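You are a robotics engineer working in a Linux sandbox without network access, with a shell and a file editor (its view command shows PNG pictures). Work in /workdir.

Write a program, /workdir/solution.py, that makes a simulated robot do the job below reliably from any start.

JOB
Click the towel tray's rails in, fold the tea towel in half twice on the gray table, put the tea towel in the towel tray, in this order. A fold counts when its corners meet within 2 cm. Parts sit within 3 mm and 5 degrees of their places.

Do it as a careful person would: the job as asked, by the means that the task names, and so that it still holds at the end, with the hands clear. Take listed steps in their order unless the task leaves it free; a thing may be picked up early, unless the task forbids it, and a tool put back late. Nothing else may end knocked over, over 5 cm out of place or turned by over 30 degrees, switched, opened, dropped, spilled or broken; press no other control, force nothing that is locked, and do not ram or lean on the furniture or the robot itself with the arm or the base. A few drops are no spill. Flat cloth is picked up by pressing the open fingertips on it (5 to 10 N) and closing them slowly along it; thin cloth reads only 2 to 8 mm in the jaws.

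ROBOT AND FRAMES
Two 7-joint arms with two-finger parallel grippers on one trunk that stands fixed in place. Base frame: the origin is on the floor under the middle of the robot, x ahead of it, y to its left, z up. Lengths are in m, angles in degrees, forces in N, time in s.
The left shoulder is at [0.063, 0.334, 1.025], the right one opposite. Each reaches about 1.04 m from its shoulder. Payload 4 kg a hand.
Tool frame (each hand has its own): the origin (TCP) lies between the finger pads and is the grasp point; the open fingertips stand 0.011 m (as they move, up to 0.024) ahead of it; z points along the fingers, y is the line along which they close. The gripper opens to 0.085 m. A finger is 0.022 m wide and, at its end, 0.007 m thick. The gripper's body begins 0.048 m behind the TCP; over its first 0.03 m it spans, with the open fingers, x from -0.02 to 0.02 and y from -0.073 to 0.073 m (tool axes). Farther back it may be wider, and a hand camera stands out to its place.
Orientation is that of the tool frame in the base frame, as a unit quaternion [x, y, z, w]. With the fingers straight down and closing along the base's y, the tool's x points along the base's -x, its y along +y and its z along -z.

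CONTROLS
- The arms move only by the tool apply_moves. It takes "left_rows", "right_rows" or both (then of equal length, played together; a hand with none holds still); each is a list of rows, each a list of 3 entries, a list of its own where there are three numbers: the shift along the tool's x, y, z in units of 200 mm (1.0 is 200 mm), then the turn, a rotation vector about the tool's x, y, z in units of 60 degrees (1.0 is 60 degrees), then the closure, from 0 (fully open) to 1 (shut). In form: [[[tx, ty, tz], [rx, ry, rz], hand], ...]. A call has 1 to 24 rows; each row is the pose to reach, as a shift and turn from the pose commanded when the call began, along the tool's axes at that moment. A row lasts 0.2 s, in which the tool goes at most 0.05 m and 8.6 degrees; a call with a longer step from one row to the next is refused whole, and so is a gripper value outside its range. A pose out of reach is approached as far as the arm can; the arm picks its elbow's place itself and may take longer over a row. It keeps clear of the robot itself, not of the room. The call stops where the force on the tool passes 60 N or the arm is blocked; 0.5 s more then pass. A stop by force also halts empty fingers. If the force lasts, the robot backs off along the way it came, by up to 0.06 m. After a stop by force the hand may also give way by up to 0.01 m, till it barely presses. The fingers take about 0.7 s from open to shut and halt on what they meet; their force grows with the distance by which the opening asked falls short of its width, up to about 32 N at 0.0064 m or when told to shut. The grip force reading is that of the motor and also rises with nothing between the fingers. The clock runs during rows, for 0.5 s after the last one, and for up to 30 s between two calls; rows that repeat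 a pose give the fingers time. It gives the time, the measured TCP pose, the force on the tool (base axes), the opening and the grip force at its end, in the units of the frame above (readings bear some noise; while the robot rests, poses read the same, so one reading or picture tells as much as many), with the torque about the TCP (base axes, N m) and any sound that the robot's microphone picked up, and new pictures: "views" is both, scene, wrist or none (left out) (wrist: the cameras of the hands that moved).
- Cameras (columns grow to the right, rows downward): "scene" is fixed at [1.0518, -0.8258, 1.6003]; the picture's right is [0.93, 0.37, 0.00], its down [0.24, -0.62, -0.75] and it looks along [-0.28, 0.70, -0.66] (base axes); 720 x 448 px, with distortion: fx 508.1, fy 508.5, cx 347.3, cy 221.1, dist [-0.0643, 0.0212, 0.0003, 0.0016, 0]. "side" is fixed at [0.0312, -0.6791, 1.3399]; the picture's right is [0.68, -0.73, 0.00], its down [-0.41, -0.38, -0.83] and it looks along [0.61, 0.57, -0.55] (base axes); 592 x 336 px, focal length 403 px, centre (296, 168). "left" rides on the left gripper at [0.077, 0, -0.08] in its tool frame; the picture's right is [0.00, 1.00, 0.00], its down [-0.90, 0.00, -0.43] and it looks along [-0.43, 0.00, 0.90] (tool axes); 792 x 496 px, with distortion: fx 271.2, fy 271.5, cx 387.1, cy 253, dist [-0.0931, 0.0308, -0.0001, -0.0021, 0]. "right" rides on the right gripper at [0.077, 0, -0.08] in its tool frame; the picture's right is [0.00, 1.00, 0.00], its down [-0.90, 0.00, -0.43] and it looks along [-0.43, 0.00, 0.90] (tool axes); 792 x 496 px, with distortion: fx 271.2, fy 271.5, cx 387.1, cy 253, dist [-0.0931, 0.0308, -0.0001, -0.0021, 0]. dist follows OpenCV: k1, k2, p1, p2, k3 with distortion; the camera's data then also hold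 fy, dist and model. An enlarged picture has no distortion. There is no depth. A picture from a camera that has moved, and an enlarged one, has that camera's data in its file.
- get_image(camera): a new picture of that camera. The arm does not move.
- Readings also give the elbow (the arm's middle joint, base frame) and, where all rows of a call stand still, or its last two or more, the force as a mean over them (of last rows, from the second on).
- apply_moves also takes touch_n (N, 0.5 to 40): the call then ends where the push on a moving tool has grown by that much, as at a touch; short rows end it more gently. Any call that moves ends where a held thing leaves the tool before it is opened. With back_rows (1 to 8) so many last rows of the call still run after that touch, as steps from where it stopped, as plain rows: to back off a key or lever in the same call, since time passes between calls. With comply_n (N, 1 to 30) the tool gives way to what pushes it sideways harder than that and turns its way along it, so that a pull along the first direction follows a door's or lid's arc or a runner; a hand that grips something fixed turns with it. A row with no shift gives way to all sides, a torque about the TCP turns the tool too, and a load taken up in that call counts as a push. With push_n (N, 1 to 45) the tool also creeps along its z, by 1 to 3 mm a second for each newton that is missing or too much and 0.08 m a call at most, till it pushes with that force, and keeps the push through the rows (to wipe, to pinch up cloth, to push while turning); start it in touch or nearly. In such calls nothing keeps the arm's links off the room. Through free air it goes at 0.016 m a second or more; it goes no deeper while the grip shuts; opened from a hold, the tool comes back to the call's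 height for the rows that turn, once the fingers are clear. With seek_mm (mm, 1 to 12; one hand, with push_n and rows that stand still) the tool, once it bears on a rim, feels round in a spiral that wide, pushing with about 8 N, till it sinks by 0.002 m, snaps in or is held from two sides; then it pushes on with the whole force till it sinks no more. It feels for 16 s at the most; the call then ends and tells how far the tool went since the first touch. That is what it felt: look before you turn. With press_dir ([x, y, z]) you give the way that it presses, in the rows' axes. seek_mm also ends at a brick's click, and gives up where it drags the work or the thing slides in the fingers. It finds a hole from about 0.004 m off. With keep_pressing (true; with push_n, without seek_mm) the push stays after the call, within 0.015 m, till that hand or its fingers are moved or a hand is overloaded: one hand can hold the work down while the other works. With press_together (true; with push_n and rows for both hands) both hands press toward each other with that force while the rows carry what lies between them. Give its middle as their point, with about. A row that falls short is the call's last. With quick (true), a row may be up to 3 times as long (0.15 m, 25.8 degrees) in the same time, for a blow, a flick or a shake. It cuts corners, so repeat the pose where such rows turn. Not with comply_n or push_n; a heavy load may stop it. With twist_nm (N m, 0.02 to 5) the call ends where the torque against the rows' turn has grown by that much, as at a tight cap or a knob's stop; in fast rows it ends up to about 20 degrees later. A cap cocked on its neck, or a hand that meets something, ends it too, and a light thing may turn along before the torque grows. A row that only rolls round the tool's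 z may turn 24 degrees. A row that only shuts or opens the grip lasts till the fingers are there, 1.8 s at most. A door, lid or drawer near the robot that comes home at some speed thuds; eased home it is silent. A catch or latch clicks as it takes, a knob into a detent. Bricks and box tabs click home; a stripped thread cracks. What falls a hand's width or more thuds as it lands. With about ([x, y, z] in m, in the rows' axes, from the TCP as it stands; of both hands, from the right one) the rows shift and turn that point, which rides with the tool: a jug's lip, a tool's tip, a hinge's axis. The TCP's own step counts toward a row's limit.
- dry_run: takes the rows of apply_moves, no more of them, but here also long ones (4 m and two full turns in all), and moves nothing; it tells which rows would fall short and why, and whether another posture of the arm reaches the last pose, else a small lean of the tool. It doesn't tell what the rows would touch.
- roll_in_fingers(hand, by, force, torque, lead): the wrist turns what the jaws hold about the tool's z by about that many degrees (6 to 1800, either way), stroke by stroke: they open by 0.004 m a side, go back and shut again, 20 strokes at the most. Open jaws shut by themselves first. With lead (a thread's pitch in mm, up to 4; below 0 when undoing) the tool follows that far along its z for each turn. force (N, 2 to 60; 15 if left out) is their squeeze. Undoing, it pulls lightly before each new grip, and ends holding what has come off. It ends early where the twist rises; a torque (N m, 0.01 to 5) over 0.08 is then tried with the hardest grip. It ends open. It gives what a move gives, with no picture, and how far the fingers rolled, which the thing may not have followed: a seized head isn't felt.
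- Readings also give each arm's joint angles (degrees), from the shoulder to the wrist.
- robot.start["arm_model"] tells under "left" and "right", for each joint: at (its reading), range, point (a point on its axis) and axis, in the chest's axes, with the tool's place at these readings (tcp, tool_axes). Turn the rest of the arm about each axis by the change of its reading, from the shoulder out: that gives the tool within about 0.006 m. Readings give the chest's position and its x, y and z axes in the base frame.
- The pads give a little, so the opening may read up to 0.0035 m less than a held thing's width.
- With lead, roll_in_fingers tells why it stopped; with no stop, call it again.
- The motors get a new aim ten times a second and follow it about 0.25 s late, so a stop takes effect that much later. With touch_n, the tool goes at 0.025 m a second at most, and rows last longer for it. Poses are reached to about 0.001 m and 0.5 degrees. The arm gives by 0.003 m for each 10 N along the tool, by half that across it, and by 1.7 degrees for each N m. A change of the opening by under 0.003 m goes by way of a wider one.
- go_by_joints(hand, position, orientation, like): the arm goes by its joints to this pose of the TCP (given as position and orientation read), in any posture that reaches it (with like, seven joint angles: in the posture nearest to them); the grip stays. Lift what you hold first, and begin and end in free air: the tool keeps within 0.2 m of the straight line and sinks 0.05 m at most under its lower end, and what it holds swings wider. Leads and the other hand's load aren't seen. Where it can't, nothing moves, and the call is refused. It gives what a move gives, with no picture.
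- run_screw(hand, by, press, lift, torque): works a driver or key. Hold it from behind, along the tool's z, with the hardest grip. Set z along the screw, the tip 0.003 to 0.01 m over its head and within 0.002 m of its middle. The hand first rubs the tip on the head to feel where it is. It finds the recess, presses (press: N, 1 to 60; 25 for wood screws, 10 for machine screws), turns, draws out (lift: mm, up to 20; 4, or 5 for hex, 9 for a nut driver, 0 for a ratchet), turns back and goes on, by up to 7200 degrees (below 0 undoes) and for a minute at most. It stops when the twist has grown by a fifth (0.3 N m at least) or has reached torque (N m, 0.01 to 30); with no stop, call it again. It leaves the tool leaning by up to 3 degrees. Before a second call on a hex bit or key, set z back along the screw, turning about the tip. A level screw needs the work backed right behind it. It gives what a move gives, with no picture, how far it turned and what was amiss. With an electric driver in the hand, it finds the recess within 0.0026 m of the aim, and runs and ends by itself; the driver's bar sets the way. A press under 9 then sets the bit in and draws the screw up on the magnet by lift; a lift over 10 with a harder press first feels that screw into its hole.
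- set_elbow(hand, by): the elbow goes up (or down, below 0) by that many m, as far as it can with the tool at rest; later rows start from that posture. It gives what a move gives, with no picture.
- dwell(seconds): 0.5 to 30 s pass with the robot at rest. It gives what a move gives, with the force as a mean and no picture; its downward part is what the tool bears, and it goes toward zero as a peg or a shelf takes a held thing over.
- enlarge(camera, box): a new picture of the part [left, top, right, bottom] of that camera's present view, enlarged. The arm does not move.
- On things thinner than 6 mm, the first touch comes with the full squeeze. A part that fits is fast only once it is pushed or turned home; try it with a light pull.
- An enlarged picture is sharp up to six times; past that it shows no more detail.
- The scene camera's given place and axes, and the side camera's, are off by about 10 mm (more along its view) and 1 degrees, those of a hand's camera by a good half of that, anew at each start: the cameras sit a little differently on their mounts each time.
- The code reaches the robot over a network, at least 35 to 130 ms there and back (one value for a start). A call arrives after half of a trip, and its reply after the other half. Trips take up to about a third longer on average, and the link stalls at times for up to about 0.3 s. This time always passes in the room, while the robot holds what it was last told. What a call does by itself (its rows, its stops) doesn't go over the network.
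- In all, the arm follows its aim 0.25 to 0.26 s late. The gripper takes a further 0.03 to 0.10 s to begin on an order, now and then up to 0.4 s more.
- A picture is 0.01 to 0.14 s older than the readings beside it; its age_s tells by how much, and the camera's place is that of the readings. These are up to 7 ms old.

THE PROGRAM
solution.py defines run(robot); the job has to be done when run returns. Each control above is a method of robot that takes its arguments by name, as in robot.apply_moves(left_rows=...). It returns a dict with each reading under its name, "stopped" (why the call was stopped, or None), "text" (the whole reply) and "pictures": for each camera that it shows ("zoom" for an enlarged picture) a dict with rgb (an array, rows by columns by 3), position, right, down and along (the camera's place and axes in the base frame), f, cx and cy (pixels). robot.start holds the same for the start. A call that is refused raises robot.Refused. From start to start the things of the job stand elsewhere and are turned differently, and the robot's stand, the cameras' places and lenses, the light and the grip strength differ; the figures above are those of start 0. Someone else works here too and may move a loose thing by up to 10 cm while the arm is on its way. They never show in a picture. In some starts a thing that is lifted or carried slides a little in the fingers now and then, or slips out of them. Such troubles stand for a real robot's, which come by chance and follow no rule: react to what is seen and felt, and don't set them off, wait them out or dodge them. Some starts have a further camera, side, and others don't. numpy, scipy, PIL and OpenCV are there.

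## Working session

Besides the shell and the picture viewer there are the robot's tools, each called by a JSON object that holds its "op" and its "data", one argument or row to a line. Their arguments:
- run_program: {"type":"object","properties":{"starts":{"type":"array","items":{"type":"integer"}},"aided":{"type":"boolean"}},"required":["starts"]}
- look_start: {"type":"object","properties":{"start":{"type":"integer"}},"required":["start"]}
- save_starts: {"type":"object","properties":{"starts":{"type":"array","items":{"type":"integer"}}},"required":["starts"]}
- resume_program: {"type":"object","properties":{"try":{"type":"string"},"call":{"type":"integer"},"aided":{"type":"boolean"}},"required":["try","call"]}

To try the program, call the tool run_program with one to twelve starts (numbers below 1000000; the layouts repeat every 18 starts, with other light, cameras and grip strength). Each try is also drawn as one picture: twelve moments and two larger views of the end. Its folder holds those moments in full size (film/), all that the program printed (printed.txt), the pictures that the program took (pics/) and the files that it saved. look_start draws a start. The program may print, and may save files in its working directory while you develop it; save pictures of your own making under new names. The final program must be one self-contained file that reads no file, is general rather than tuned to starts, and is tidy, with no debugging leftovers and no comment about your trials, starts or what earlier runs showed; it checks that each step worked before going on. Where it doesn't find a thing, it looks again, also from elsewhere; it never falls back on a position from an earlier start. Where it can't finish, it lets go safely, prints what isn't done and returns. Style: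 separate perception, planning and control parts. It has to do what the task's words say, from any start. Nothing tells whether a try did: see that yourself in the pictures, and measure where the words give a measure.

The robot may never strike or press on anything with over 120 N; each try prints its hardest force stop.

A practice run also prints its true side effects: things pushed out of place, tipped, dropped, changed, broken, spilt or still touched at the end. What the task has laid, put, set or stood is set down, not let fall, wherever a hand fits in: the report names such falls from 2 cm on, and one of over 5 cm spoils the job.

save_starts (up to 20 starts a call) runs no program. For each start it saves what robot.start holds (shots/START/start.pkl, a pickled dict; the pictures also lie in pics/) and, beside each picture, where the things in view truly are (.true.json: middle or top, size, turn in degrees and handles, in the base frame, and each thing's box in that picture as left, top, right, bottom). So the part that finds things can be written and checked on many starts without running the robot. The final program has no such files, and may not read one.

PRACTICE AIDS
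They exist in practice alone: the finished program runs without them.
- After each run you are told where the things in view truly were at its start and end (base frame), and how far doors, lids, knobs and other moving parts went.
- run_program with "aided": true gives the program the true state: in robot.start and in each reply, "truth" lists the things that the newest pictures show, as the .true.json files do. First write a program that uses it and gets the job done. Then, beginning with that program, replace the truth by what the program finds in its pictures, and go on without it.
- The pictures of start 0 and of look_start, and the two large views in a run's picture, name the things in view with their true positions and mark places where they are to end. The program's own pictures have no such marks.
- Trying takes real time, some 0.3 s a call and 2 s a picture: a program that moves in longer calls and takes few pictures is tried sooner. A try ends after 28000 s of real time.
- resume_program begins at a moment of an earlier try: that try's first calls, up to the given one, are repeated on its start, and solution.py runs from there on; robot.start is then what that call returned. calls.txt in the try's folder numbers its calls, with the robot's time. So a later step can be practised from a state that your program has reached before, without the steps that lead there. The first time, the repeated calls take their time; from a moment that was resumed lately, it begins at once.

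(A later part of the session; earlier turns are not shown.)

```bash
cd /workdir; cat src/42_plan_towel.py src/60_ctl.py 
```

```text
def tip_length(opening):
    """How far the fingertips stand ahead of the TCP."""
    return TIP - 0.013 * (opening / FULL_OPENING) ** 2.3


def touching(xy, height, axes, opening=0.0):
    """The pose that has the lowest edge of the fingertips at this height over a place."""
    edge = -np.clip(8 * axes[2, 0], -1, 1) * FINGER_HALF_WIDTH
    return Pose(above(xy, height) - axes @ [edge, 0, tip_length(opening)], axes)


def on_lower_pad(shut, opening):
    """The pose of an opened hand whose lower fingertip is where it would be in this pose with the fingers shut."""
    return Pose(shut.point([0, np.sign(shut.axes[2, 1]) * opening / 2, TIP - tip_length(opening)]), shut.axes)


def overhead_pose(hand, xy, height, yaw=0.0):
    """A pose whose camera sees the table all round a place, with the fingers out of the way."""
    for shortfall in np.arange(0, 0.4, 0.01):
        pose = camera_over(xy - [shortfall, 0], height, turning([0, -np.degrees(shortfall / height), 0]) @ hand_axes(yaw, 4))
        if within_reach(hand, pose, 0.015):
            break
    return pose


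def rectangle(middle, size):
    """Corners of a rectangle with its first side along y, in the order of a sheet's."""
    return middle + np.array([[-1, 1], [-1, -1], [1, -1], [1, 1]]) * size[::-1] / 2


STRIP, PACKET = TOWEL * [1, 0.5], TOWEL[::-1] / 2
PLEAT, OVERHANG, PACKET_TURN = 0.045, 0.025, 15


def towel_lane(tray):
    """The y at which the towel is worked on: between the arms, and clear of the tray."""
    return max(0.02, tray.xy[1] + TRAY_HALF[1] + 0.055 + TOWEL[0] / 2)


def strip_lane(tray, table):
    """The y at which the strip is folded. The left elbow then needs room from the wall and what is fixed to it."""
    return np.clip(table.wall - 0.56, tray.xy[1] + 0.36, tray.xy[1] + 0.39)


FAR_EDGE = (3, 2)
EDGES = ((0, 1), FAR_EDGE, (1, 2), (0, 3))
DIAGONALS = ((0, 2), (1, 3))


def slack(sheet, goal):
    """By how much each edge and diagonal of the sheet is shorter than that of the goal."""
    return {pair: norm(goal[pair[0]] - goal[pair[1]]) - sheet.span(*pair) for pair in EDGES + DIAGONALS}


def lies_flat(sheet, size, tolerance):
    """Whether the sheet is a smooth rectangle of this size."""
    short = slack(sheet, rectangle(sheet.middle, size))
    return (max(abs(short[pair]) for pair in EDGES) < tolerance and sheet.raggedness() < tolerance + 0.003
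            and abs(short[DIAGONALS[0]] - short[DIAGONALS[1]]) < 2.5 * tolerance)


class Spreading:
    """Chooses the pairs of strokes, each (start, end), that smooth the towel out onto a goal."""

    def __init__(self, goal, tolerance, first_pair=None):
        self.goal, self.tolerance, self.first_pair = goal, tolerance, first_pair
        self.pulled, self.stretched = [], set()

    def done(self, sheet):
        return lies_flat(sheet, TOWEL, self.tolerance) and norm(sheet.corners - self.goal).max() < 0.03

    def stuck(self, sheet):
        """Whether more strokes are of no use. An edge that stays short when pulled has an end turned over."""
        short = slack(sheet, self.goal)
        shortest = max(EDGES, key=short.get)
        limit = self.tolerance if shortest in self.pulled[-1:] else 0.016
        return len(self.pulled) > 7 or (shortest in self.stretched and short[shortest] > limit)

    def next_strokes(self, sheet):
        """Pull the two corners that need it most. Pairs just pulled wait for the others."""
        short, off = slack(sheet, self.goal), norm(sheet.corners - self.goal)
        need = {pair: short[pair] * (1 if pair in EDGES else 0.4) + 0.15 * off[list(pair)].sum() + 0.003 for pair in short}
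        for age, pair in enumerate(reversed(self.pulled[-3:])):
            need[pair] *= 0.25 * (age + 1)
        return self._pull(sheet, self.first_pair if self.first_pair and not self.pulled else max(need, key=need.get))

    def _pull(self, sheet, pair):
        """Draw two corners apart, a little beyond their goals."""
        goal, strokes = self.goal, []
        self.pulled.append(pair)
        if sheet.area > 0.8 * TOWEL.prod():
            self.stretched.add(pair)
        for corner, other in (pair, pair[::-1]):
            start = sheet.inside(sheet.corners[corner], 0.016 if sheet.area > 0.4 * TOWEL.prod() else 0.012)
            inward = unit(unit(goal[corner - 1] - goal[corner]) + unit(goal[corner - 3] - goal[corner]))
            end = goal[corner] + inward * norm(start - sheet.corners[corner]) + 0.004 * unit(goal[corner] - goal[other])
            strokes.append((start, end))
        return strokes


def tucked_end(sheet, tried):
    """The end, left (1) or right (-1), that is less square and so more likely turned over. 0 if no length is missing."""
    if min(sheet.span(0, 1), sheet.span(3, 2)) > TOWEL[0] - 0.008 or sheet.area < 0.7 * TOWEL.prod():
        return 0
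    along = MAP.xy[sheet.cells] @ unit(sheet.between(0, 3) - sheet.between(1, 2))

    def fullness(end):
        return np.sum(end * along > np.max(end * along) - 0.05) * MAP.cell ** 2 / (0.05 * TOWEL[1])

    return min((-1, 1), key=lambda end: fullness(end) + 0.05 * tried.count(end))


def stroke_attitudes(hand, stroke, table):
    """The attitudes, each as (cost, lean, axes), in which this hand can draw its fingertips along a stroke."""
    outward = angle_of(np.mean(stroke, axis=0) - SHOULDER[hand][:2])
    for turn, lean in itertools.product((0, -25, 25), range(4, 53, 6)):
        axes = hand_axes(outward + turn, lean)
        poses = [touching(xy, height, axes) for xy in stroke for height in (0, 0.08)]
        if all(usable(hand, pose, table, spare=0.008) for pose in poses):
            crowding = max(0, max(elbow_at(hand, pose, 30)[1] for pose in poses) + 0.06 - table.wall)
            yield lean + 0.2 * abs(turn) + 1000 * crowding, lean, axes


def share_strokes(strokes, table):
    """Give each hand one of two strokes, as (start, end, axes), so that the arms keep clear of each other."""
    plans = []
    for order in (strokes, strokes[::-1]):
        options = [list(stroke_attitudes(hand, stroke, table)) for hand, stroke in zip(HANDS, order)]
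        for (left_cost, left_lean, left), (right_cost, right_lean, right) in itertools.product(*options):
            plans.append((left_cost + right_cost + 2 * max(0, abs(left_lean - right_lean) - 12),
                          {"left": (*order[0], left), "right": (*order[1], right)}))
    for _, plan in sorted(plans, key=lambda entry: entry[0]):
        if all(clearance({hand: touching(start + share * (end - start), 0, axes)
                          for hand, (start, end, axes) in plan.items()}) > 0.03 for share in (0, 0.5, 1)):
            return plan
    return None


class Hanger:
    """Hands that hold the towel's top edge and move as one body."""

    def __init__(self, poses, middle, yaw):
        self.poses, self.middle, self.yaw = poses, middle, yaw

    def at(self, x, y, height, yaw, pitch):
        """The poses with the held edge here, and the fingers tipped forward by `pitch` or as far as reach demands."""
        for angle in np.arange(pitch, pitch + 60, 2):
            turn = turning(-angle * np.append(heading(yaw), 0)) @ turning((yaw - self.yaw) * UP)
            poses = {hand: Pose(above((x, y), height) + turn @ (pose.position - self.middle), turn @ pose.axes)
                     for hand, pose in self.poses.items()}
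            if all(within_reach(hand, pose, 0.012) for hand, pose in poses.items()):
                break
        return poses

    def through(self, stations):
        """Paths through stations (x, y, height, yaw, pitch), starting from the first."""
        stations = np.array(stations, float)
        steps = [self.at(*(start + share * (end - start))) for start, end in zip(stations, stations[1:])
                 for share in np.linspace(0, 1, 2 + int(norm((end - start)[:3]) / 0.06))[1:]]
        return {hand: [step[hand] for step in steps] for hand in self.poses}


def way_up(hanger, station):
    """Stations that lift the towel straight off the table and take it to a station."""
    x, y, z = hanger.middle
    return [(x, y, z - TABLE_Z, hanger.yaw, 0), (x, y, station[2] + 0.015, hanger.yaw, 0), station]


def way_back_over_edge(edge, y):
    """Stations that lay the hanging towel down toward the robot, till its held edge is off the table."""
    drop = TOWEL[1] - PLEAT
    return [(edge + ahead, y, height, 90, 0)
            for ahead, height in ((drop + 0.055, drop + 0.025), (drop - 0.025, drop - 0.025), (0.015, 0.015), (-0.012, 0.012))]


def way_ahead_over_edge(edge, y):
    """Stations that draw two hanging layers onto the table. Its edge wipes their corners flat."""
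    drop = (TOWEL[1] - PLEAT) / 2 + 0.01
    return [(edge + ahead, y, height, 90, 0)
            for ahead, height in ((-0.055, drop + 0.015), (-0.055, drop - 0.06), (0.05, drop - 0.06), (drop + 0.05, 0.008))]


def sliding(pose, pivot, shift, turn):
    """Poses in small steps that turn a hand about a pivot while they shift it."""
    return [pose.swung(pivot, share * turn).moved(share * np.append(shift, 0))
            for share in np.linspace(0, 1, 2 + int(max(norm(shift) / 0.006, abs(turn) / 2.4)))]


def edging(pose, fold, goal_x):
    """Poses that work the packet's fold back to some x in a zigzag. Pushed straight, it would stick on a finger pad."""
    return [pose.swung(fold, share * PACKET_TURN).moved([share * (goal_x - fold[0]), 0.016 * sway, 0])
            for share, sway in zip(np.linspace(0, 1, 24), itertools.cycle((-1, 0, 1, 0)))]


def turning_holds(far, near):
    """How the fingertips bear on two places, so that the arms stay apart as they turn their line straight ahead."""
    yaw = angle_of(far - near)
    leader, side = ("left", 1) if yaw > -45 else ("right", -1)
    return {leader: (far, hand_axes(yaw - 30 * side, 35)), other_hand(leader): (near, hand_axes(yaw - 15 * side, 22))}


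def strip_holds(middle, yaw):
    return turning_holds(middle + 0.145 * heading(yaw), middle - 0.175 * heading(yaw))


def jaws_at_corners(y, table):
    """Both hands as shelves for the corners of the strip's overhanging end, and the stations that lead there.

    They pass in front of the end and come up from below, since it droops.
    """
    x = table.front - 0.015
    hanger = Hanger({hand: Pose(above((x, y + aside), 0), hand_axes(yaw, 60)).backed(TIP)
                     for hand, aside, yaw in (("left", 0.06, -90), ("right", -0.037, 90))}, above((x, y), 0), 90)
    return hanger, [(x + ahead, y, height, 90, 82)
                    for ahead, height in ((-0.01, 0.14), (-0.025, 0.06), (-0.03, -0.035), (0, -0.035), (-0.012, -0.004), (0, -0.001))]


def way_up_from_edge(start):
    """Stations that raise the strip's end, and draw half of the strip up with it."""
    x, y = start[:2]
    return [start, *((x + ahead, y, height, 90, pitch) for ahead, height, pitch in (
        (-0.015, 0.04, 55), (-0.035, 0.1, 20), (-0.064, 0.17, 0), (-0.044, 0.235, 0), (0.036, 0.235, 0)))]


def way_onto_end(x, y):
    """Stations that lay the held end of the strip on the other one. The last one brushes it flat."""
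    return [(x + ahead, y, height, 90, 0) for ahead, height in ((-0.098, 0.08), (-0.019, 0.025), (0.027, 0.025))]


def jaws_at_edge(y, table):
    """The right hand as a shelf at the table's front edge, and the stations that lead there.

    It comes in aslant, since straight on its wrist would meet the trunk. The packet is turned a little to face it.
    """
    x, yaw = table.front - 0.014, 90 + PACKET_TURN
    hanger = Hanger({"right": Pose(above((x, y + 0.01), 0), hand_axes(90, 30)).backed(TIP)}, above((x, y), 0), 90)
    return hanger, [(x + ahead, y + 0.012, height, yaw, pitch) for ahead, height, pitch in (
        (0.03, 0.12, 25), (-0.02, 0.06, 60), (-0.01, 0.01, 91), (0.002, -0.003, 91))]


def way_off_edge(start, goal_y):
    """Stations that draw the folded towel off the table's edge and carry it along in front of the table."""
    x, y, _, yaw, _ = start
    return [start, (x - 0.015, y, 0.04, yaw, 65), (x - 0.03, y, 0.14, yaw, 25), (x - 0.035, y, 0.25, yaw, 0),
            (x - 0.035, goal_y, 0.25, 90, 0)]


def way_into_tray(tray, table):
    """Stations that draw the folded towel up over the table's edge and the near rail into the tray."""
    edge = table.front - tray.xy[0]
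    return [(*tray.at(along), height, 90 + tray.yaw, 0) for along, height in (
        (edge - 0.05, 0.25), (edge - 0.05, 0.11), (-0.13, 0.11), (-0.06, 0.07), (0.02, 0.03), (0.08, 0.024))]


# ---------------------------------------------------------------------------------------------
# Control
# ---------------------------------------------------------------------------------------------

class Trouble(Exception):
    """A step did not work out."""


class Arms:
    """Moves the hands through poses given in the base frame, and reads their senses."""

    ROWS_PER_CALL = 24
    ROW_TURN = 8.0
    RELAXED = {"left": [30, 15, 30, 100, 0, 40, 0], "right": [0, 15, 0, 100, 0, 40, 0]}
    SIDEWAYS = {hand: [-6, 34, 1, 112, 51, -60, 59] for hand in HANDS}

    def __init__(self, robot):
        self.robot = robot
        self.reading = robot.start
        self.aim = {hand: self.pose(hand) for hand in HANDS}
        self.opening = {hand: 0.0 if self.reading[f"{hand}_gripper_force"] > 5 else self.gap(hand) for hand in HANDS}
        self.mount_error = {hand: np.zeros(6) for hand in HANDS}
        self.posture = {hand: self.RELAXED for hand in HANDS}
        self.clicks = 0

    def pose(self, hand):
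        return Pose(np.array(self.reading[f"{hand}_position"], float),
                    Rotation.from_quat(self.reading[f"{hand}_orientation"]).as_matrix())

    def gap(self, hand):
        return self.reading[f"{hand}_finger_gap"]

    def force(self, hand):
        return np.array(self.reading[f"{hand}_force"], float)

    def elbow_swing(self, hand):
        return elbow_swing(hand, self.pose(hand), np.array(self.reading[f"{hand}_elbow"], float))

    def wound_up(self, hand):
        return np.abs(np.subtract(self.reading[f"{hand}_joint angles"], self.RELAXED[hand])[::2]).max() > 30

    def _call(self, control, **arguments):
        try:
            reply = getattr(self.robot, control)(**arguments)
        except self.robot.Refused as refusal:
            raise Trouble(f"the robot refused a call ({refusal})") from refusal
        self.clicks += "snap" in reply["text"]
        return reply

    def look(self, camera, masked=True):
        picture = self._call("get_image", camera=camera)["pictures"][camera]
        if camera not in HANDS:
            return View(picture)
        return View(picture, self.gap(camera) if masked else None, self.mount_error[camera])

    def assume(self, hand, pose, posture, tries=3):
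        """Go to a pose by the joints, ending as near as can be to the joint angles of a posture."""
        try:
            self.reading = self._call(
                "go_by_joints", hand=hand, position=pose.position.tolist(),
                orientation=Rotation.from_matrix(pose.axes).as_quat().tolist(), like=posture[hand])
        except Trouble:
            if tries == 1:
                raise
            self.move({hand: [drawn_in(hand, self.aim[hand].raised(0.01))]})
            self.assume(hand, pose, posture, tries - 1)
        self.aim[hand], self.posture[hand] = self.pose(hand), posture

    def unwind(self, hand, pose):
        self.assume(hand, pose, self.RELAXED)

    def raise_elbow(self, hand):
        self.reading = self._call("set_elbow", hand=hand, by=0.2)

    def play(self, tracks, **options):
        """Run (pose, opening) rows for one or both hands. Tells whether they all ran to their end."""
        for first in range(0, len(next(iter(tracks.values()))), self.ROWS_PER_CALL):
            parts = {hand: track[first:first + self.ROWS_PER_CALL] for hand, track in tracks.items()}
            rows = {f"{hand}_rows": [self._row(hand, *step) for step in part] for hand, part in parts.items()}
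            self.reading = self._call("apply_moves", **rows, **options)
            cut_short = bool(self.reading["stopped"]) or "out of reach" in self.reading["text"]
            for hand, part in parts.items():
                self.aim[hand], self.opening[hand] = part[-1]
                if cut_short or "push_n" in options or "comply_n" in options:
                    self.aim[hand] = self._aim_under_load(hand)
            if cut_short:
                return False
        return True

    def _row(self, hand, pose, opening):
        aim = self.aim[hand]
        return [((pose.position - aim.position) @ aim.axes / 0.2).tolist(), (aim.turn_to(pose) / 60).tolist(),
                float(np.clip(1 - opening / FULL_OPENING, 0, 1))]

    def _aim_under_load(self, hand):
        """The commanded pose, told from the measured one and from how far the arm gives way."""
        pose, force = self.pose(hand), self.force(hand)
        return pose.moved(-pose.axes @ (force @ pose.axes * [1.5e-4, 1.5e-4, 3e-4])) if norm(force) > 2.5 else pose

    def try_move(self, paths, step=0.04, opening=None, rest=0, **options):
        """Lead the hands through their lists of poses in step, and hold still for `rest` rows."""
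        tracks = {hand: [] for hand in paths}
        last = {hand: self.aim[hand] for hand in paths}
        for goals in zip(*paths.values()):
            count = max(max(norm(goal.position - last[hand].position) / step,
                            norm(last[hand].turn_to(goal)) / self.ROW_TURN) for hand, goal in zip(paths, goals))
            count = max(1, int(np.ceil(count)))
            for hand, goal in zip(paths, goals):
                width = self.opening[hand] if opening is None else opening
                tracks[hand] += [(last[hand].toward(goal, (row + 1) / count), width) for row in range(count)]
                last[hand] = goal
        return self.play({hand: track + track[-1:] * rest for hand, track in tracks.items()}, **options)

    def move(self, paths, **options):
        if not self.try_move(paths, **options):
            raise Trouble(self.reading["stopped"] or "a pose was out of reach")

    def place(self, hand, *poses, **options):
        """Move one hand and take out what it misses its last pose by."""
        self.move({hand: poses}, rest=2, **options)
        for _ in range(2):
            self.aim[hand] = self.pose(hand)
            if norm(self.aim[hand].position - poses[-1].position) < 0.0004 \
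                    and norm(self.aim[hand].turn_to(poses[-1])) < 0.15:
                break
            self.move({hand: poses[-1:]}, rest=1)

    def grip(self, hands, opening, rows=1, rest=0, **options):
        """Take the fingers to this opening, spread over so many rows."""
        return self.play({hand: [(self.aim[hand], width) for width in
                                 [*np.linspace(self.opening[hand], opening, rows + 1)[1:], *[opening] * rest]]
                          for hand in hands}, **options)

    def press_along(self, tracks, force, **options):
        """Run rows while pushing down with this force."""
        down = unit(sum(-UP @ self.aim[hand].axes for hand in tracks))
        return self.play(tracks, push_n=force, press_dir=down.tolist(), **options)

    def press(self, hand, force, rows, **options):
        return self.press_along({hand: [(self.aim[hand], self.opening[hand])] * rows}, force, **options)

    def withdraw(self, goals):
        """Take empty hands out of the work. Cloth that slides off the fingers, or the other arm, may halt them once."""
        if not self.try_move({hand: [drawn_in(hand, goal)] for hand, goal in goals.items()}, step=0.02):
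            apart = 0.03 * ("other arm" in self.reading["text"])
            self.move({hand: [drawn_in(hand, goal.moved([0, apart * np.sign(SHOULDER[hand][1]), 0]))]
                       for hand, goal in goals.items()}, step=0.02)

    def rise(self, hands, height=0.05):
        self.withdraw({hand: self.aim[hand].raised(height) for hand in hands})
```

```bash
cd /workdir; cat src/70_bench.py src/72_rails.py 
```

```text
# ---------------------------------------------------------------------------------------------
# The job
# ---------------------------------------------------------------------------------------------

class Bench:
    """Takes the cameras round the table and keeps what they found."""

    FREE_HEIGHT = TABLE_Z + 0.11

    def __init__(self, arms):
        self.arms = arms
        self.table = None
        self.tray = None
        self.filled_seats = set()
        self.rails, self.strays = [], []
        self.missed = None
        self.cloth = np.zeros(MAP.xy.shape[:2], bool)

    def _routes(self, goals):
        """Paths over everything on the table, and the least room that they leave between the arms."""
        paths = {}
        for hand, goal in goals.items():
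            start = self.arms.aim[hand]
            ends = [drawn_in(hand, pose.raised(max(0, self.FREE_HEIGHT - pose.position[2]))) for pose in (start, goal)]
            paths[hand] = [*swing(hand, *ends), goal]
        rooms = [clearance({**self.arms.aim, **dict(zip(paths, poses))}) for poses in zip(*paths.values())]
        return paths, min(rooms[1:]) - min(0.04, clearance(self.arms.aim), rooms[-1] if len(goals) > 1 else 1)

    def mind_the_wall(self, hands):
        if "left" in hands and self.arms.elbow_swing("left") > 8:
            self.arms.raise_elbow("left")

    def travel(self, goals, opening=None, rest=0):
        """Take empty hands to their goals. An arm that would be in the way steps aside."""
        self.mind_the_wall(goals)
        paths, room = self._routes(goals)
        if room < -0.005:
            self.park(*(HANDS if len(goals) > 1 else [other_hand(*goals)]))
            paths, _ = self._routes(goals)
        self.arms.move(paths, step=0.045, opening=opening, rest=rest)

    def _stand_down(self):
        """Hands that work from the sides rise apart and go home by the joints, which keeps the elbows in."""
        arms = self.arms
        poses = {hand: arms.aim[hand] for hand in HANDS if arms.posture[hand] is arms.SIDEWAYS}
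        if poses:
            arms.withdraw({hand: pose.moved([0, 0.02 * np.sign(SHOULDER[hand][1]), max(0, TABLE_Z + 0.14 - pose.position[2])])
                           for hand, pose in poses.items()})
        for hand in poses:
            arms.assume(hand, sideways_pose(hand), arms.SIDEWAYS)
            arms.unwind(hand, parking_pose(hand))

    def park(self, *hands):
        self._stand_down()
        goals = {hand: parking_pose(hand) for hand in hands
                 if norm(self.arms.aim[hand].position - parking_pose(hand).position) > 0.02}
        if len(goals) == 1 and self._routes(goals)[1] < -0.005:
            goals = {hand: parking_pose(hand) for hand in HANDS}
        if goals:
            self.arms.move(self._routes(goals)[0], step=0.045)
        for hand, pose in goals.items():
            if self.arms.wound_up(hand):
                self.arms.unwind(hand, pose)

    def clear_hands(self):
        """Open the fingers a little and take both hands up and away, as far as that can be done."""
        for hand in HANDS:
            if self.arms.opening[hand] < 0.02:
                with suppress(Trouble):
                    self.arms.grip([hand], self.arms.gap(hand) + 0.024, rows=3)
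        for hand in sorted(HANDS, key=lambda hand: -self.arms.aim[hand].position[2]):
            with suppress(Trouble):
                self.park(hand)

    def come_down(self, places, opening, height=0.007):
        """Bring the fingertips to just over their places, given as (xy, axes)."""
        poses = {hand: touching(xy, height, axes, opening) for hand, (xy, axes) in places.items()}
        self.travel({hand: pose.raised(0.055) for hand, pose in poses.items()}, opening=opening)
        self.mind_the_wall(places)
        self.arms.move({hand: [pose.raised(0.006), pose] for hand, pose in poses.items()}, step=0.013)

    def drag(self, strokes, step=0.01, opening=0.0, height=0.007):
        """Press the fingertips on what lies at the strokes' starts and draw it along the table."""
        arms = self.arms
        self.come_down({hand: (start, axes) for hand, (start, _, axes) in strokes.items()}, opening, height)
        rows = min(18, 1 + int(max(norm(end - start) for start, end, _ in strokes.values()) / step))
        shares = [*np.zeros(5), *np.linspace(0, 1, rows + 1)]
        arms.press_along({hand: [(arms.aim[hand].moved(share * np.append(end - start, 0)), opening) for share in shares]
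                          for hand, (start, end, _) in strokes.items()}, 5.5)
        arms.rise(strokes)

    def view_from(self, hand, pose):
        self.travel({hand: pose}, opening=FULL_OPENING, rest=3)
        return self.arms.look(hand)

    def prepare(self):
        """Find the tray, and learn from it how the hands' cameras sit."""
        for hand in HANDS:
            self.arms.unwind(hand, parking_pose(hand).moved([0, -0.08 if hand == "left" else 0, 0]))
        for _ in range(3):
            if self._calibrate():
                return
        raise Trouble("the tray could not be measured")

    def _calibrate(self):
        self.park("left")
        self.locate_tray(afresh=True)
        stations = {"right": [((-0.01, 0.14), 0), ((0, 0.12), 90), ((-0.02, 0), 0), ((0, -0.1), -90), ((-0.01, -0.14), 0)],
                    "left": [((-0.02, 0.3), 0), ((-0.02, 0.08), -80), ((-0.03, 0.1), 0)]}
        for hand, offsets in stations.items():
            views = [self.view_from(hand, viewing_pose(hand, self.tray.xy + offset, 0.265, yaw=yaw))
                     for offset, yaw in offsets]
            error, tray, misfit = find_mount_error(views, self.tray, tray_known=hand == "left")
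            if misfit > 0.0012 or norm(error[:3]) > 0.025:
                return False
            self.arms.mount_error[hand] = error
            if hand == "right":
                self.tray = tray
                self.park(hand)
        return True

    def locate_tray(self, afresh=False):
        """Measure the tray from above; look for it from elsewhere if it is not where it was."""
        for attempt in range(5):
            if attempt or afresh:
                sight = self.arms.look("scene") if attempt < 2 else \
                    self.view_from("right", viewing_pose("right", np.array([0.66, 0.2 * attempt - 0.85]), 0.42))
                self.tray = find_tray(sight) or self.tray
            if self.tray is not None:
                view = self.view_from("right", viewing_pose("right", self.tray.xy - [0.01, 0], 0.28))
                rough = find_tray(view)
                if rough is not None:
                    centred = norm(rough.xy - self.tray.xy) < 0.04
                    self.tray, quality = measure_tray(view, rough, len(self.filled_seats) == 4)
                    if centred and (quality > 0.6 or afresh):
                        return view
        raise Trouble("the tray was not found")

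    def locate_tray_from_left(self):
        """Measure the assembled tray while the right hand is full."""
        for offset in ([-0.02, 0.28], [0.02, 0.22]):
            view = self.view_from("left", viewing_pose("left", self.tray.xy + offset, 0.36))
            tray, quality = measure_tray(view, find_tray(view) or self.tray, railed=True)
            if quality > 0.6:
                self.tray = tray
                self.park("left")
                return
        raise Trouble("the tray was not found")

    def survey(self):
        """Look over the whole table for the rails and the towel."""
        self.park("left")
        views = [self.locate_tray()]
        views.append(self.view_from("right", viewing_pose("right", np.array([0.68, self.tray.xy[1] + 0.2]), 0.33)))
        self.park("right")
        views += [self.view_from("left", viewing_pose("left", np.array(xy), 0.33, self.table))
                  for xy in ((0.53, 0.06), (0.68, 0.0), (0.68, 0.2), (0.68, 0.37))]
        area = self.table.area if self.table else MAP.xy[..., 0] < 0.93
        standing = find_standing_rails(views, area & (self.tray.distance(MAP.xy) > 0), self.fitted)
        self.rails = [rail for rail in standing if not (self.missed and alongside(rail, self.missed))]
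        self.missed = None
        self.table = self.table or find_table(views, self.rails + [self.tray])
        self.strays = find_stray_rails(views, self.table.area, self.rails + self.fitted)
        del self.strays[max(0, 4 - len(self.rails + self.fitted)):]
        self.cloth = ndimage.binary_fill_holes(ndimage.binary_closing(
            MAP.carve(views, [ndimage.maximum_filter(view.greenness, 9) > 0.5 for view in views], [0.01]), iterations=4))

    def measure_strays(self):
        """Look at each fallen rail from both sides, to tell how high it lies."""
        measured = []
        for rough in self.strays:
            hand = "left" if rough.xy[1] > 0 else "right"
            self.park(other_hand(hand))
            views = [self.view_from(hand, viewing_pose(hand, rough.at(0, offset) - [0.03, 0], 0.28, self.table))
                     for offset in (-0.15, -0.05, 0.05, 0.15)]
            measured.append(measure_stray_rail(views, rough, self.rails_besides(rough)))
        self.strays = [rail for rail in measured if rail is not None]
        if not self.strays:
            raise Trouble("a fallen rail could not be measured")

    @property
    def fitted(self):
        return [seats(self.tray)[index] for index in self.filled_seats]

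    def rails_besides(self, rail):
        return [other for other in self.rails + self.strays + self.fitted if other is not rail]

    def forget(self, rail):
        self.rails, self.strays = ([other for other in rails if other is not rail] for rails in (self.rails, self.strays))

    def heights(self):
        """How high things stand on the map."""
        heights = np.where(self.cloth, 0.06, 0.0)
        for box in tray_solid(self.tray) + self.rails_besides(None):
            heights = np.maximum(heights, box.top * (box.distance(MAP.xy) < 0))
        return heights


class RailHandling:
    """Takes, carries, turns over and sets down one rail at a time."""

    def __init__(self, bench):
        self.bench, self.arms = bench, bench.arms
        self.grip = self.rail = None
        self.upper_edge = np.zeros(2)

    def holding(self):
        return self.grip is not None and self.arms.gap(self.grip.hand) > RAIL_THICKNESS - 0.005

    def grips(self, hand, rail, **options):
        return rail_grips(hand, rail, [self.bench.tray, *self.bench.rails_besides(rail)], self.bench.table, **options)

    def _hand_for(self, rail):
        """The nearer hand, unless only the other one can take the rail."""
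        return min(HANDS, key=lambda hand: (not self.grips(hand, rail), norm(rail.xy - SHOULDER[hand][:2])))

    def inspect(self, hand, rail):
        """Measure a standing rail from close above, just before taking it."""
        bench = self.bench
        yaw = next((grip.yaw for grip in self.grips(hand, rail)), 0.0)
        view = bench.view_from(hand, viewing_pose(hand, rail.xy, 0.05 + 0.75 * rail.length, bench.table, yaw))
        measured, quality = fit_outline([view], [view.outline(view.dark_wood)], rail, lambda box: [box], 0.009)
        if quality < 0.6 or wood_along(view, measured) < 0.85:
            raise Trouble("a rail is not where it was seen")
        bench.forget(rail)
        return measured

    def pick(self, grip, rail):
        arms, hand, pose = self.arms, grip.hand, grip.pick_pose(rail)
        arms.grip([hand], grip.opening)
        self.bench.travel({hand: pose.raised(0.045)})
        self.bench.mind_the_wall([hand])
        arms.place(hand, pose.raised(0.035))
        if arms.try_move({hand: [pose]}, step=0.005, touch_n=4):
            arms.place(hand, pose)
        elif norm(arms.pose(hand).position - pose.position) < 0.006:
            arms.move({hand: [arms.pose(hand).raised(0.003)]})
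        else:
            arms.rise([hand])
            raise Trouble("the fingers met something on the way down to a rail")
        arms.grip([hand], 0.0, rows=5)
        self.grip, self.rail = grip, rail_at(rail.xy, rail.yaw, rail.length, standing=arms.gap(hand) < RAIL_HEIGHT - 0.003)
        if not self.holding():
            self.bench.missed = rail
            raise Trouble("the fingers missed a rail")

    def carry(self, goal, hover):
        """Carry the held rail, as low as the things on the way allow, to just over its goal."""
        arms, hand = self.arms, self.grip.hand
        start = arms.aim[hand]
        lift = carrying_lift(start, goal, self.rail.length, self.bench.heights())
        level = self.grip.pose(replace(self.rail, foot=lift)).position[2]
        lifted, over = (drawn_in(hand, pose.raised(max(level - pose.position[2], 0))) for pose in (start, goal.raised(hover)))
        clear = lifted.moved([0, min(0, self.bench.table.wall - 0.18 - lifted.position[1]), 0])
        arms.move({hand: [lifted, *swing(hand, drawn_in(hand, clear), over)]}, step=0.035, rest=1)
        if not self.holding():
            raise Trouble("a rail slipped out of the fingers")
        self.bench.mind_the_wall([hand])
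        arms.move({hand: [goal.raised(hover)]}, step=0.005, touch_n=5)
        arms.place(hand, goal.raised(hover))

    def release(self):
        hand = self.grip.hand
        self.arms.grip([hand], max(self.arms.gap(hand), RAIL_THICKNESS) + 0.02, rows=4)
        self.grip = None
        self.arms.rise([hand], 0.045)

    def _resting(self, grips, rail):
        """One of these grips, a free place for the rail, and the pose that stands it there."""
        places = resting_places(rail.length, self.bench.heights() > 0, self.bench.table, rail.xy)
        for grip, place in itertools.product(grips, places):
            for goal in grip.poses_at(replace(rail, xy=place.xy, yaw=place.yaw), self.bench.table):
                return grip, place, goal
        raise Trouble("no hand can bring a rail to a free place")

    def _lower_and_release(self, depth):
        hand = self.grip.hand
        self.arms.try_move({hand: [self.arms.aim[hand].raised(-depth)]}, step=0.004, touch_n=4)
        self.release()

    def stand_aside(self):
        _, place, goal = self._resting([self.grip], self.rail)
        self.carry(goal, 0.025)
        self._lower_and_release(0.035)
        self.bench.rails.append(place)
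        return place

    def fetch(self, rail):
        """Stand a rail where the right hand can take it squarely."""
        hand = self._hand_for(rail)
        self.bench.park(other_hand(hand))
        rail = self.inspect(hand, rail)
        if not self.grips(hand, rail):
            self._draw_free(hand, rail)
            raise Trouble("a rail was hemmed in")
        self.pick(self._resting(self.grips(hand, rail)[:20], rail)[0], rail)
        return self.stand_aside()

    def retrieve(self, rail):
        """Stand a fallen rail on edge again, or else draw it to where it can be taken."""
        hand = self._hand_for(rail)
        grips = self.grips(hand, rail) + self.grips(other_hand(hand), rail)
        if not grips:
            self._draw_free(hand, rail)
            return
        grip = min(grips, key=lambda grip: edge_turned_up(grip) @ self.upper_edge < 0)
        self.bench.park(other_hand(grip.hand))
        self.pick(grip, rail)
        if not stands(self.rail):
            self._hand_over()
        self.upper_edge = np.zeros(2)
        self.stand_aside()

    def tip_over(self, rail):
        """Lay a rail that stands upside down on its side, so that it can be taken up the right way."""
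        arms, bench = self.arms, self.bench
        side = roomier_side(rail, bench.heights(), bench.table)
        for grip in self.grips("right", rail)[:1]:
            pose = grip.pick_pose(rail).raised(0.012)
            bench.travel({"right": pose.raised(0.03)}, opening=0.04)
            arms.try_move({"right": [pose, pose.moved(np.append(0.034 * side, 0))]}, step=0.005, touch_n=6)
            arms.rise(["right"])
            self.upper_edge = -side

    def _draw_free(self, hand, rail):
        bench = self.bench
        stroke = rail.xy, rail.xy + freeing_shift(rail, [bench.tray, *bench.rails_besides(rail)], bench.table)
        attitudes = sorted(stroke_attitudes(hand, stroke, bench.table), key=lambda entry: entry[0])
        if not attitudes:
            raise Trouble("no hand can get at a rail")
        bench.drag({hand: (*stroke, attitudes[0][-1])}, step=0.005, height=rail.top + 0.005)

    def _hand_over(self):
        arms, giver = self.arms, self.grip
        upright, taker, poses = handover(giver, self.rail, self.bench.heights(), self.bench.table)
        self.carry(poses[giver.hand], 0.0)
        free_hand = taker
        try:
            arms.place(taker.hand, poses[taker.hand].backed(0.1), poses[taker.hand].backed(0.035), opening=taker.opening)
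            arms.move({taker.hand: [poses[taker.hand]]}, step=0.005, touch_n=5)
            arms.grip([taker.hand], 0.0, rows=6)
            if abs(arms.gap(taker.hand) - RAIL_THICKNESS) > 0.005:
                raise Trouble("the second hand missed a rail")
            self.grip, self.rail, free_hand = taker, upright, giver
        finally:
            hand = free_hand.hand
            arms.grip([hand], 0.056, rows=3)
            arms.move({hand: [arms.aim[hand].backed(0.07), parking_pose(hand)]})

    def let_go(self):
        """Stand a rail that is still held on a free place, or else right where it is, and take the hands away."""
        with suppress(Trouble):
            if self.holding():
                self.stand_aside()
        with suppress(Trouble):
            if self.holding():
                self._lower_and_release(self.arms.aim[self.grip.hand].position[2] - TABLE_Z - TIP)
        self.grip = None
        self.bench.clear_hands()


class TrayAssembly:
    """Clicks the four rails into the tray. The right hand fits them; the left one fetches those out of its reach."""

    ATTEMPTS = 50

    def __init__(self, bench):
        self.bench, self.arms, self.hands = bench, bench.arms, RailHandling(bench)
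        self.home = bench.tray.xy
        self.doubtful_lengths = set()
        self.clicks = self.arms.clicks

    def run(self):
        bench = self.bench
        for _ in range(self.ATTEMPTS):
            try:
                bench.survey()
                if bench.strays:
                    self._recover_stray()
                    if len(bench.rails + bench.fitted) < 4:
                        continue
                for index in sorted({0, 1, 2, 3} - bench.filled_seats):
                    self._fit(index)
                self._put_tray_back()
                return
            except Trouble as trouble:
                print(f"Rails: {trouble}; looking again.")
                self.hands.let_go()
        raise Trouble(f"only {len(bench.filled_seats)} of the 4 rails are in")

    def _check_seats(self):
        bench = self.bench
        view = bench.locate_tray()
        lost = {index for index in bench.filled_seats if wood_along(view, seats(bench.tray)[index]) < 0.3}
        bench.filled_seats -= lost
        if lost:
            raise Trouble("a rail is no longer in its slot")

    def _recover_stray(self):
        """Deal with the uppermost of the rails that do not stand on the table."""
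        bench = self.bench
        bench.measure_strays()
        rail = max(bench.strays, key=lambda rail: rail.foot)
        bench.forget(rail)
        self.doubtful_lengths.add(rail.length)
        for index, seat in enumerate(seats(bench.tray)):
            if stands(rail) and norm(rail.xy - seat.xy) < 0.011 and abs(wrap(rail.yaw - seat.yaw, 180)) < 4:
                self.hands.pick(rail_grips("right", seat, [], bench.table)[0], seat)
                self._press_home(index)
                return
        self.hands.retrieve(rail)

    def _fitting_grip(self, rail, seat):
        """A grip of the right hand that can take the rail straight to its seat, if there is one."""
        return next((grip for grip in self.hands.grips("right", rail, shifts=[0])
                     if abs(grip.lean) <= 20 and not grip.roll and grip.poses_at(seat, self.bench.table)), None)

    def _fit(self, index):
        bench, hands = self.bench, self.hands
        bench.park("left")
        self._check_seats()
        if bench.filled_seats:
            self._slide_tray(shift_into_reach(seats(bench.tray)[index]))
        fitting = [rail for rail in bench.rails if rail.length == seats(bench.tray)[index].length]
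        if not fitting:
            raise Trouble("a rail was not found")
        rail = min(fitting, key=lambda rail: rail.xy[1])
        if self._fitting_grip(rail, seats(bench.tray)[index]) is None:
            rail = hands.fetch(rail)
        bench.park("left")
        bench.locate_tray()
        seat = seats(bench.tray)[index]
        rail = hands.inspect("right", rail)
        grip = self._fitting_grip(rail, seat)
        if grip is None:
            raise Trouble("a rail stands out of reach")
        hands.pick(grip, rail)
        goal = grip.poses_at(seat, bench.table)[0]
        hands.carry(goal, 0.016)
        self.arms.try_move({"right": [goal]}, step=0.002, touch_n=3)
        self._press_home(index)

    def _press_home(self, index):
        """Feel the held rail into the slot under it, and press till it clicks."""
        arms, bench, hands = self.arms, self.bench, self.hands
        tray, touch = bench.tray, arms.pose("right").position[2]
        if arms.clicks == self.clicks and hands.holding():
            arms.press("right", 16, rows=6, seek_mm=4)
        if arms.clicks > self.clicks:
            bench.filled_seats.add(index)
            self._ease_off()
            return
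        sank = arms.pose("right").position[2] < max(touch - 0.004, hands.grip.pose(seats(tray)[index]).position[2] + 0.002)
        if sank and hands.holding():
            rail = hands.stand_aside()
            bench.locate_tray()
            if norm(bench.tray.xy - tray.xy) < 0.012 and rail.length in self.doubtful_lengths:
                hands.tip_over(rail)
                raise Trouble("a rail went in without a click, and is being turned over")
            self.doubtful_lengths.add(rail.length)
        raise Trouble("a rail did not click in")

    def _ease_off(self):
        self.clicks = self.arms.clicks
        self.arms.try_move({"right": [self.arms.pose("right")]})
        self.hands.release()

    def _slide_tray(self, shift):
        """Slide the tray over the table by its nearest rail, and press that rail home once more."""
        arms, bench = self.arms, self.bench
        if norm(shift) < 0.005:
            return
        handle = min(bench.fitted, key=lambda seat: seat.xy[0])
        self.hands.pick(rail_grips("right", handle, [], bench.table)[0], handle)
        start = arms.aim["right"]
        arms.try_move({"right": [start.moved(np.append(shift, 0))]}, step=0.005, touch_n=12)
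        arms.press("right", 14, rows=4)
        bench.tray = replace(bench.tray, xy=bench.tray.xy + (arms.pose("right").position - start.position)[:2])
        self._ease_off()

    def _put_tray_back(self):
        self._check_seats()
        for _ in range(3):
            if norm(self.home - self.bench.tray.xy) > 0.015:
                self._slide_tray(self.home - self.bench.tray.xy)
                self._check_seats()
```

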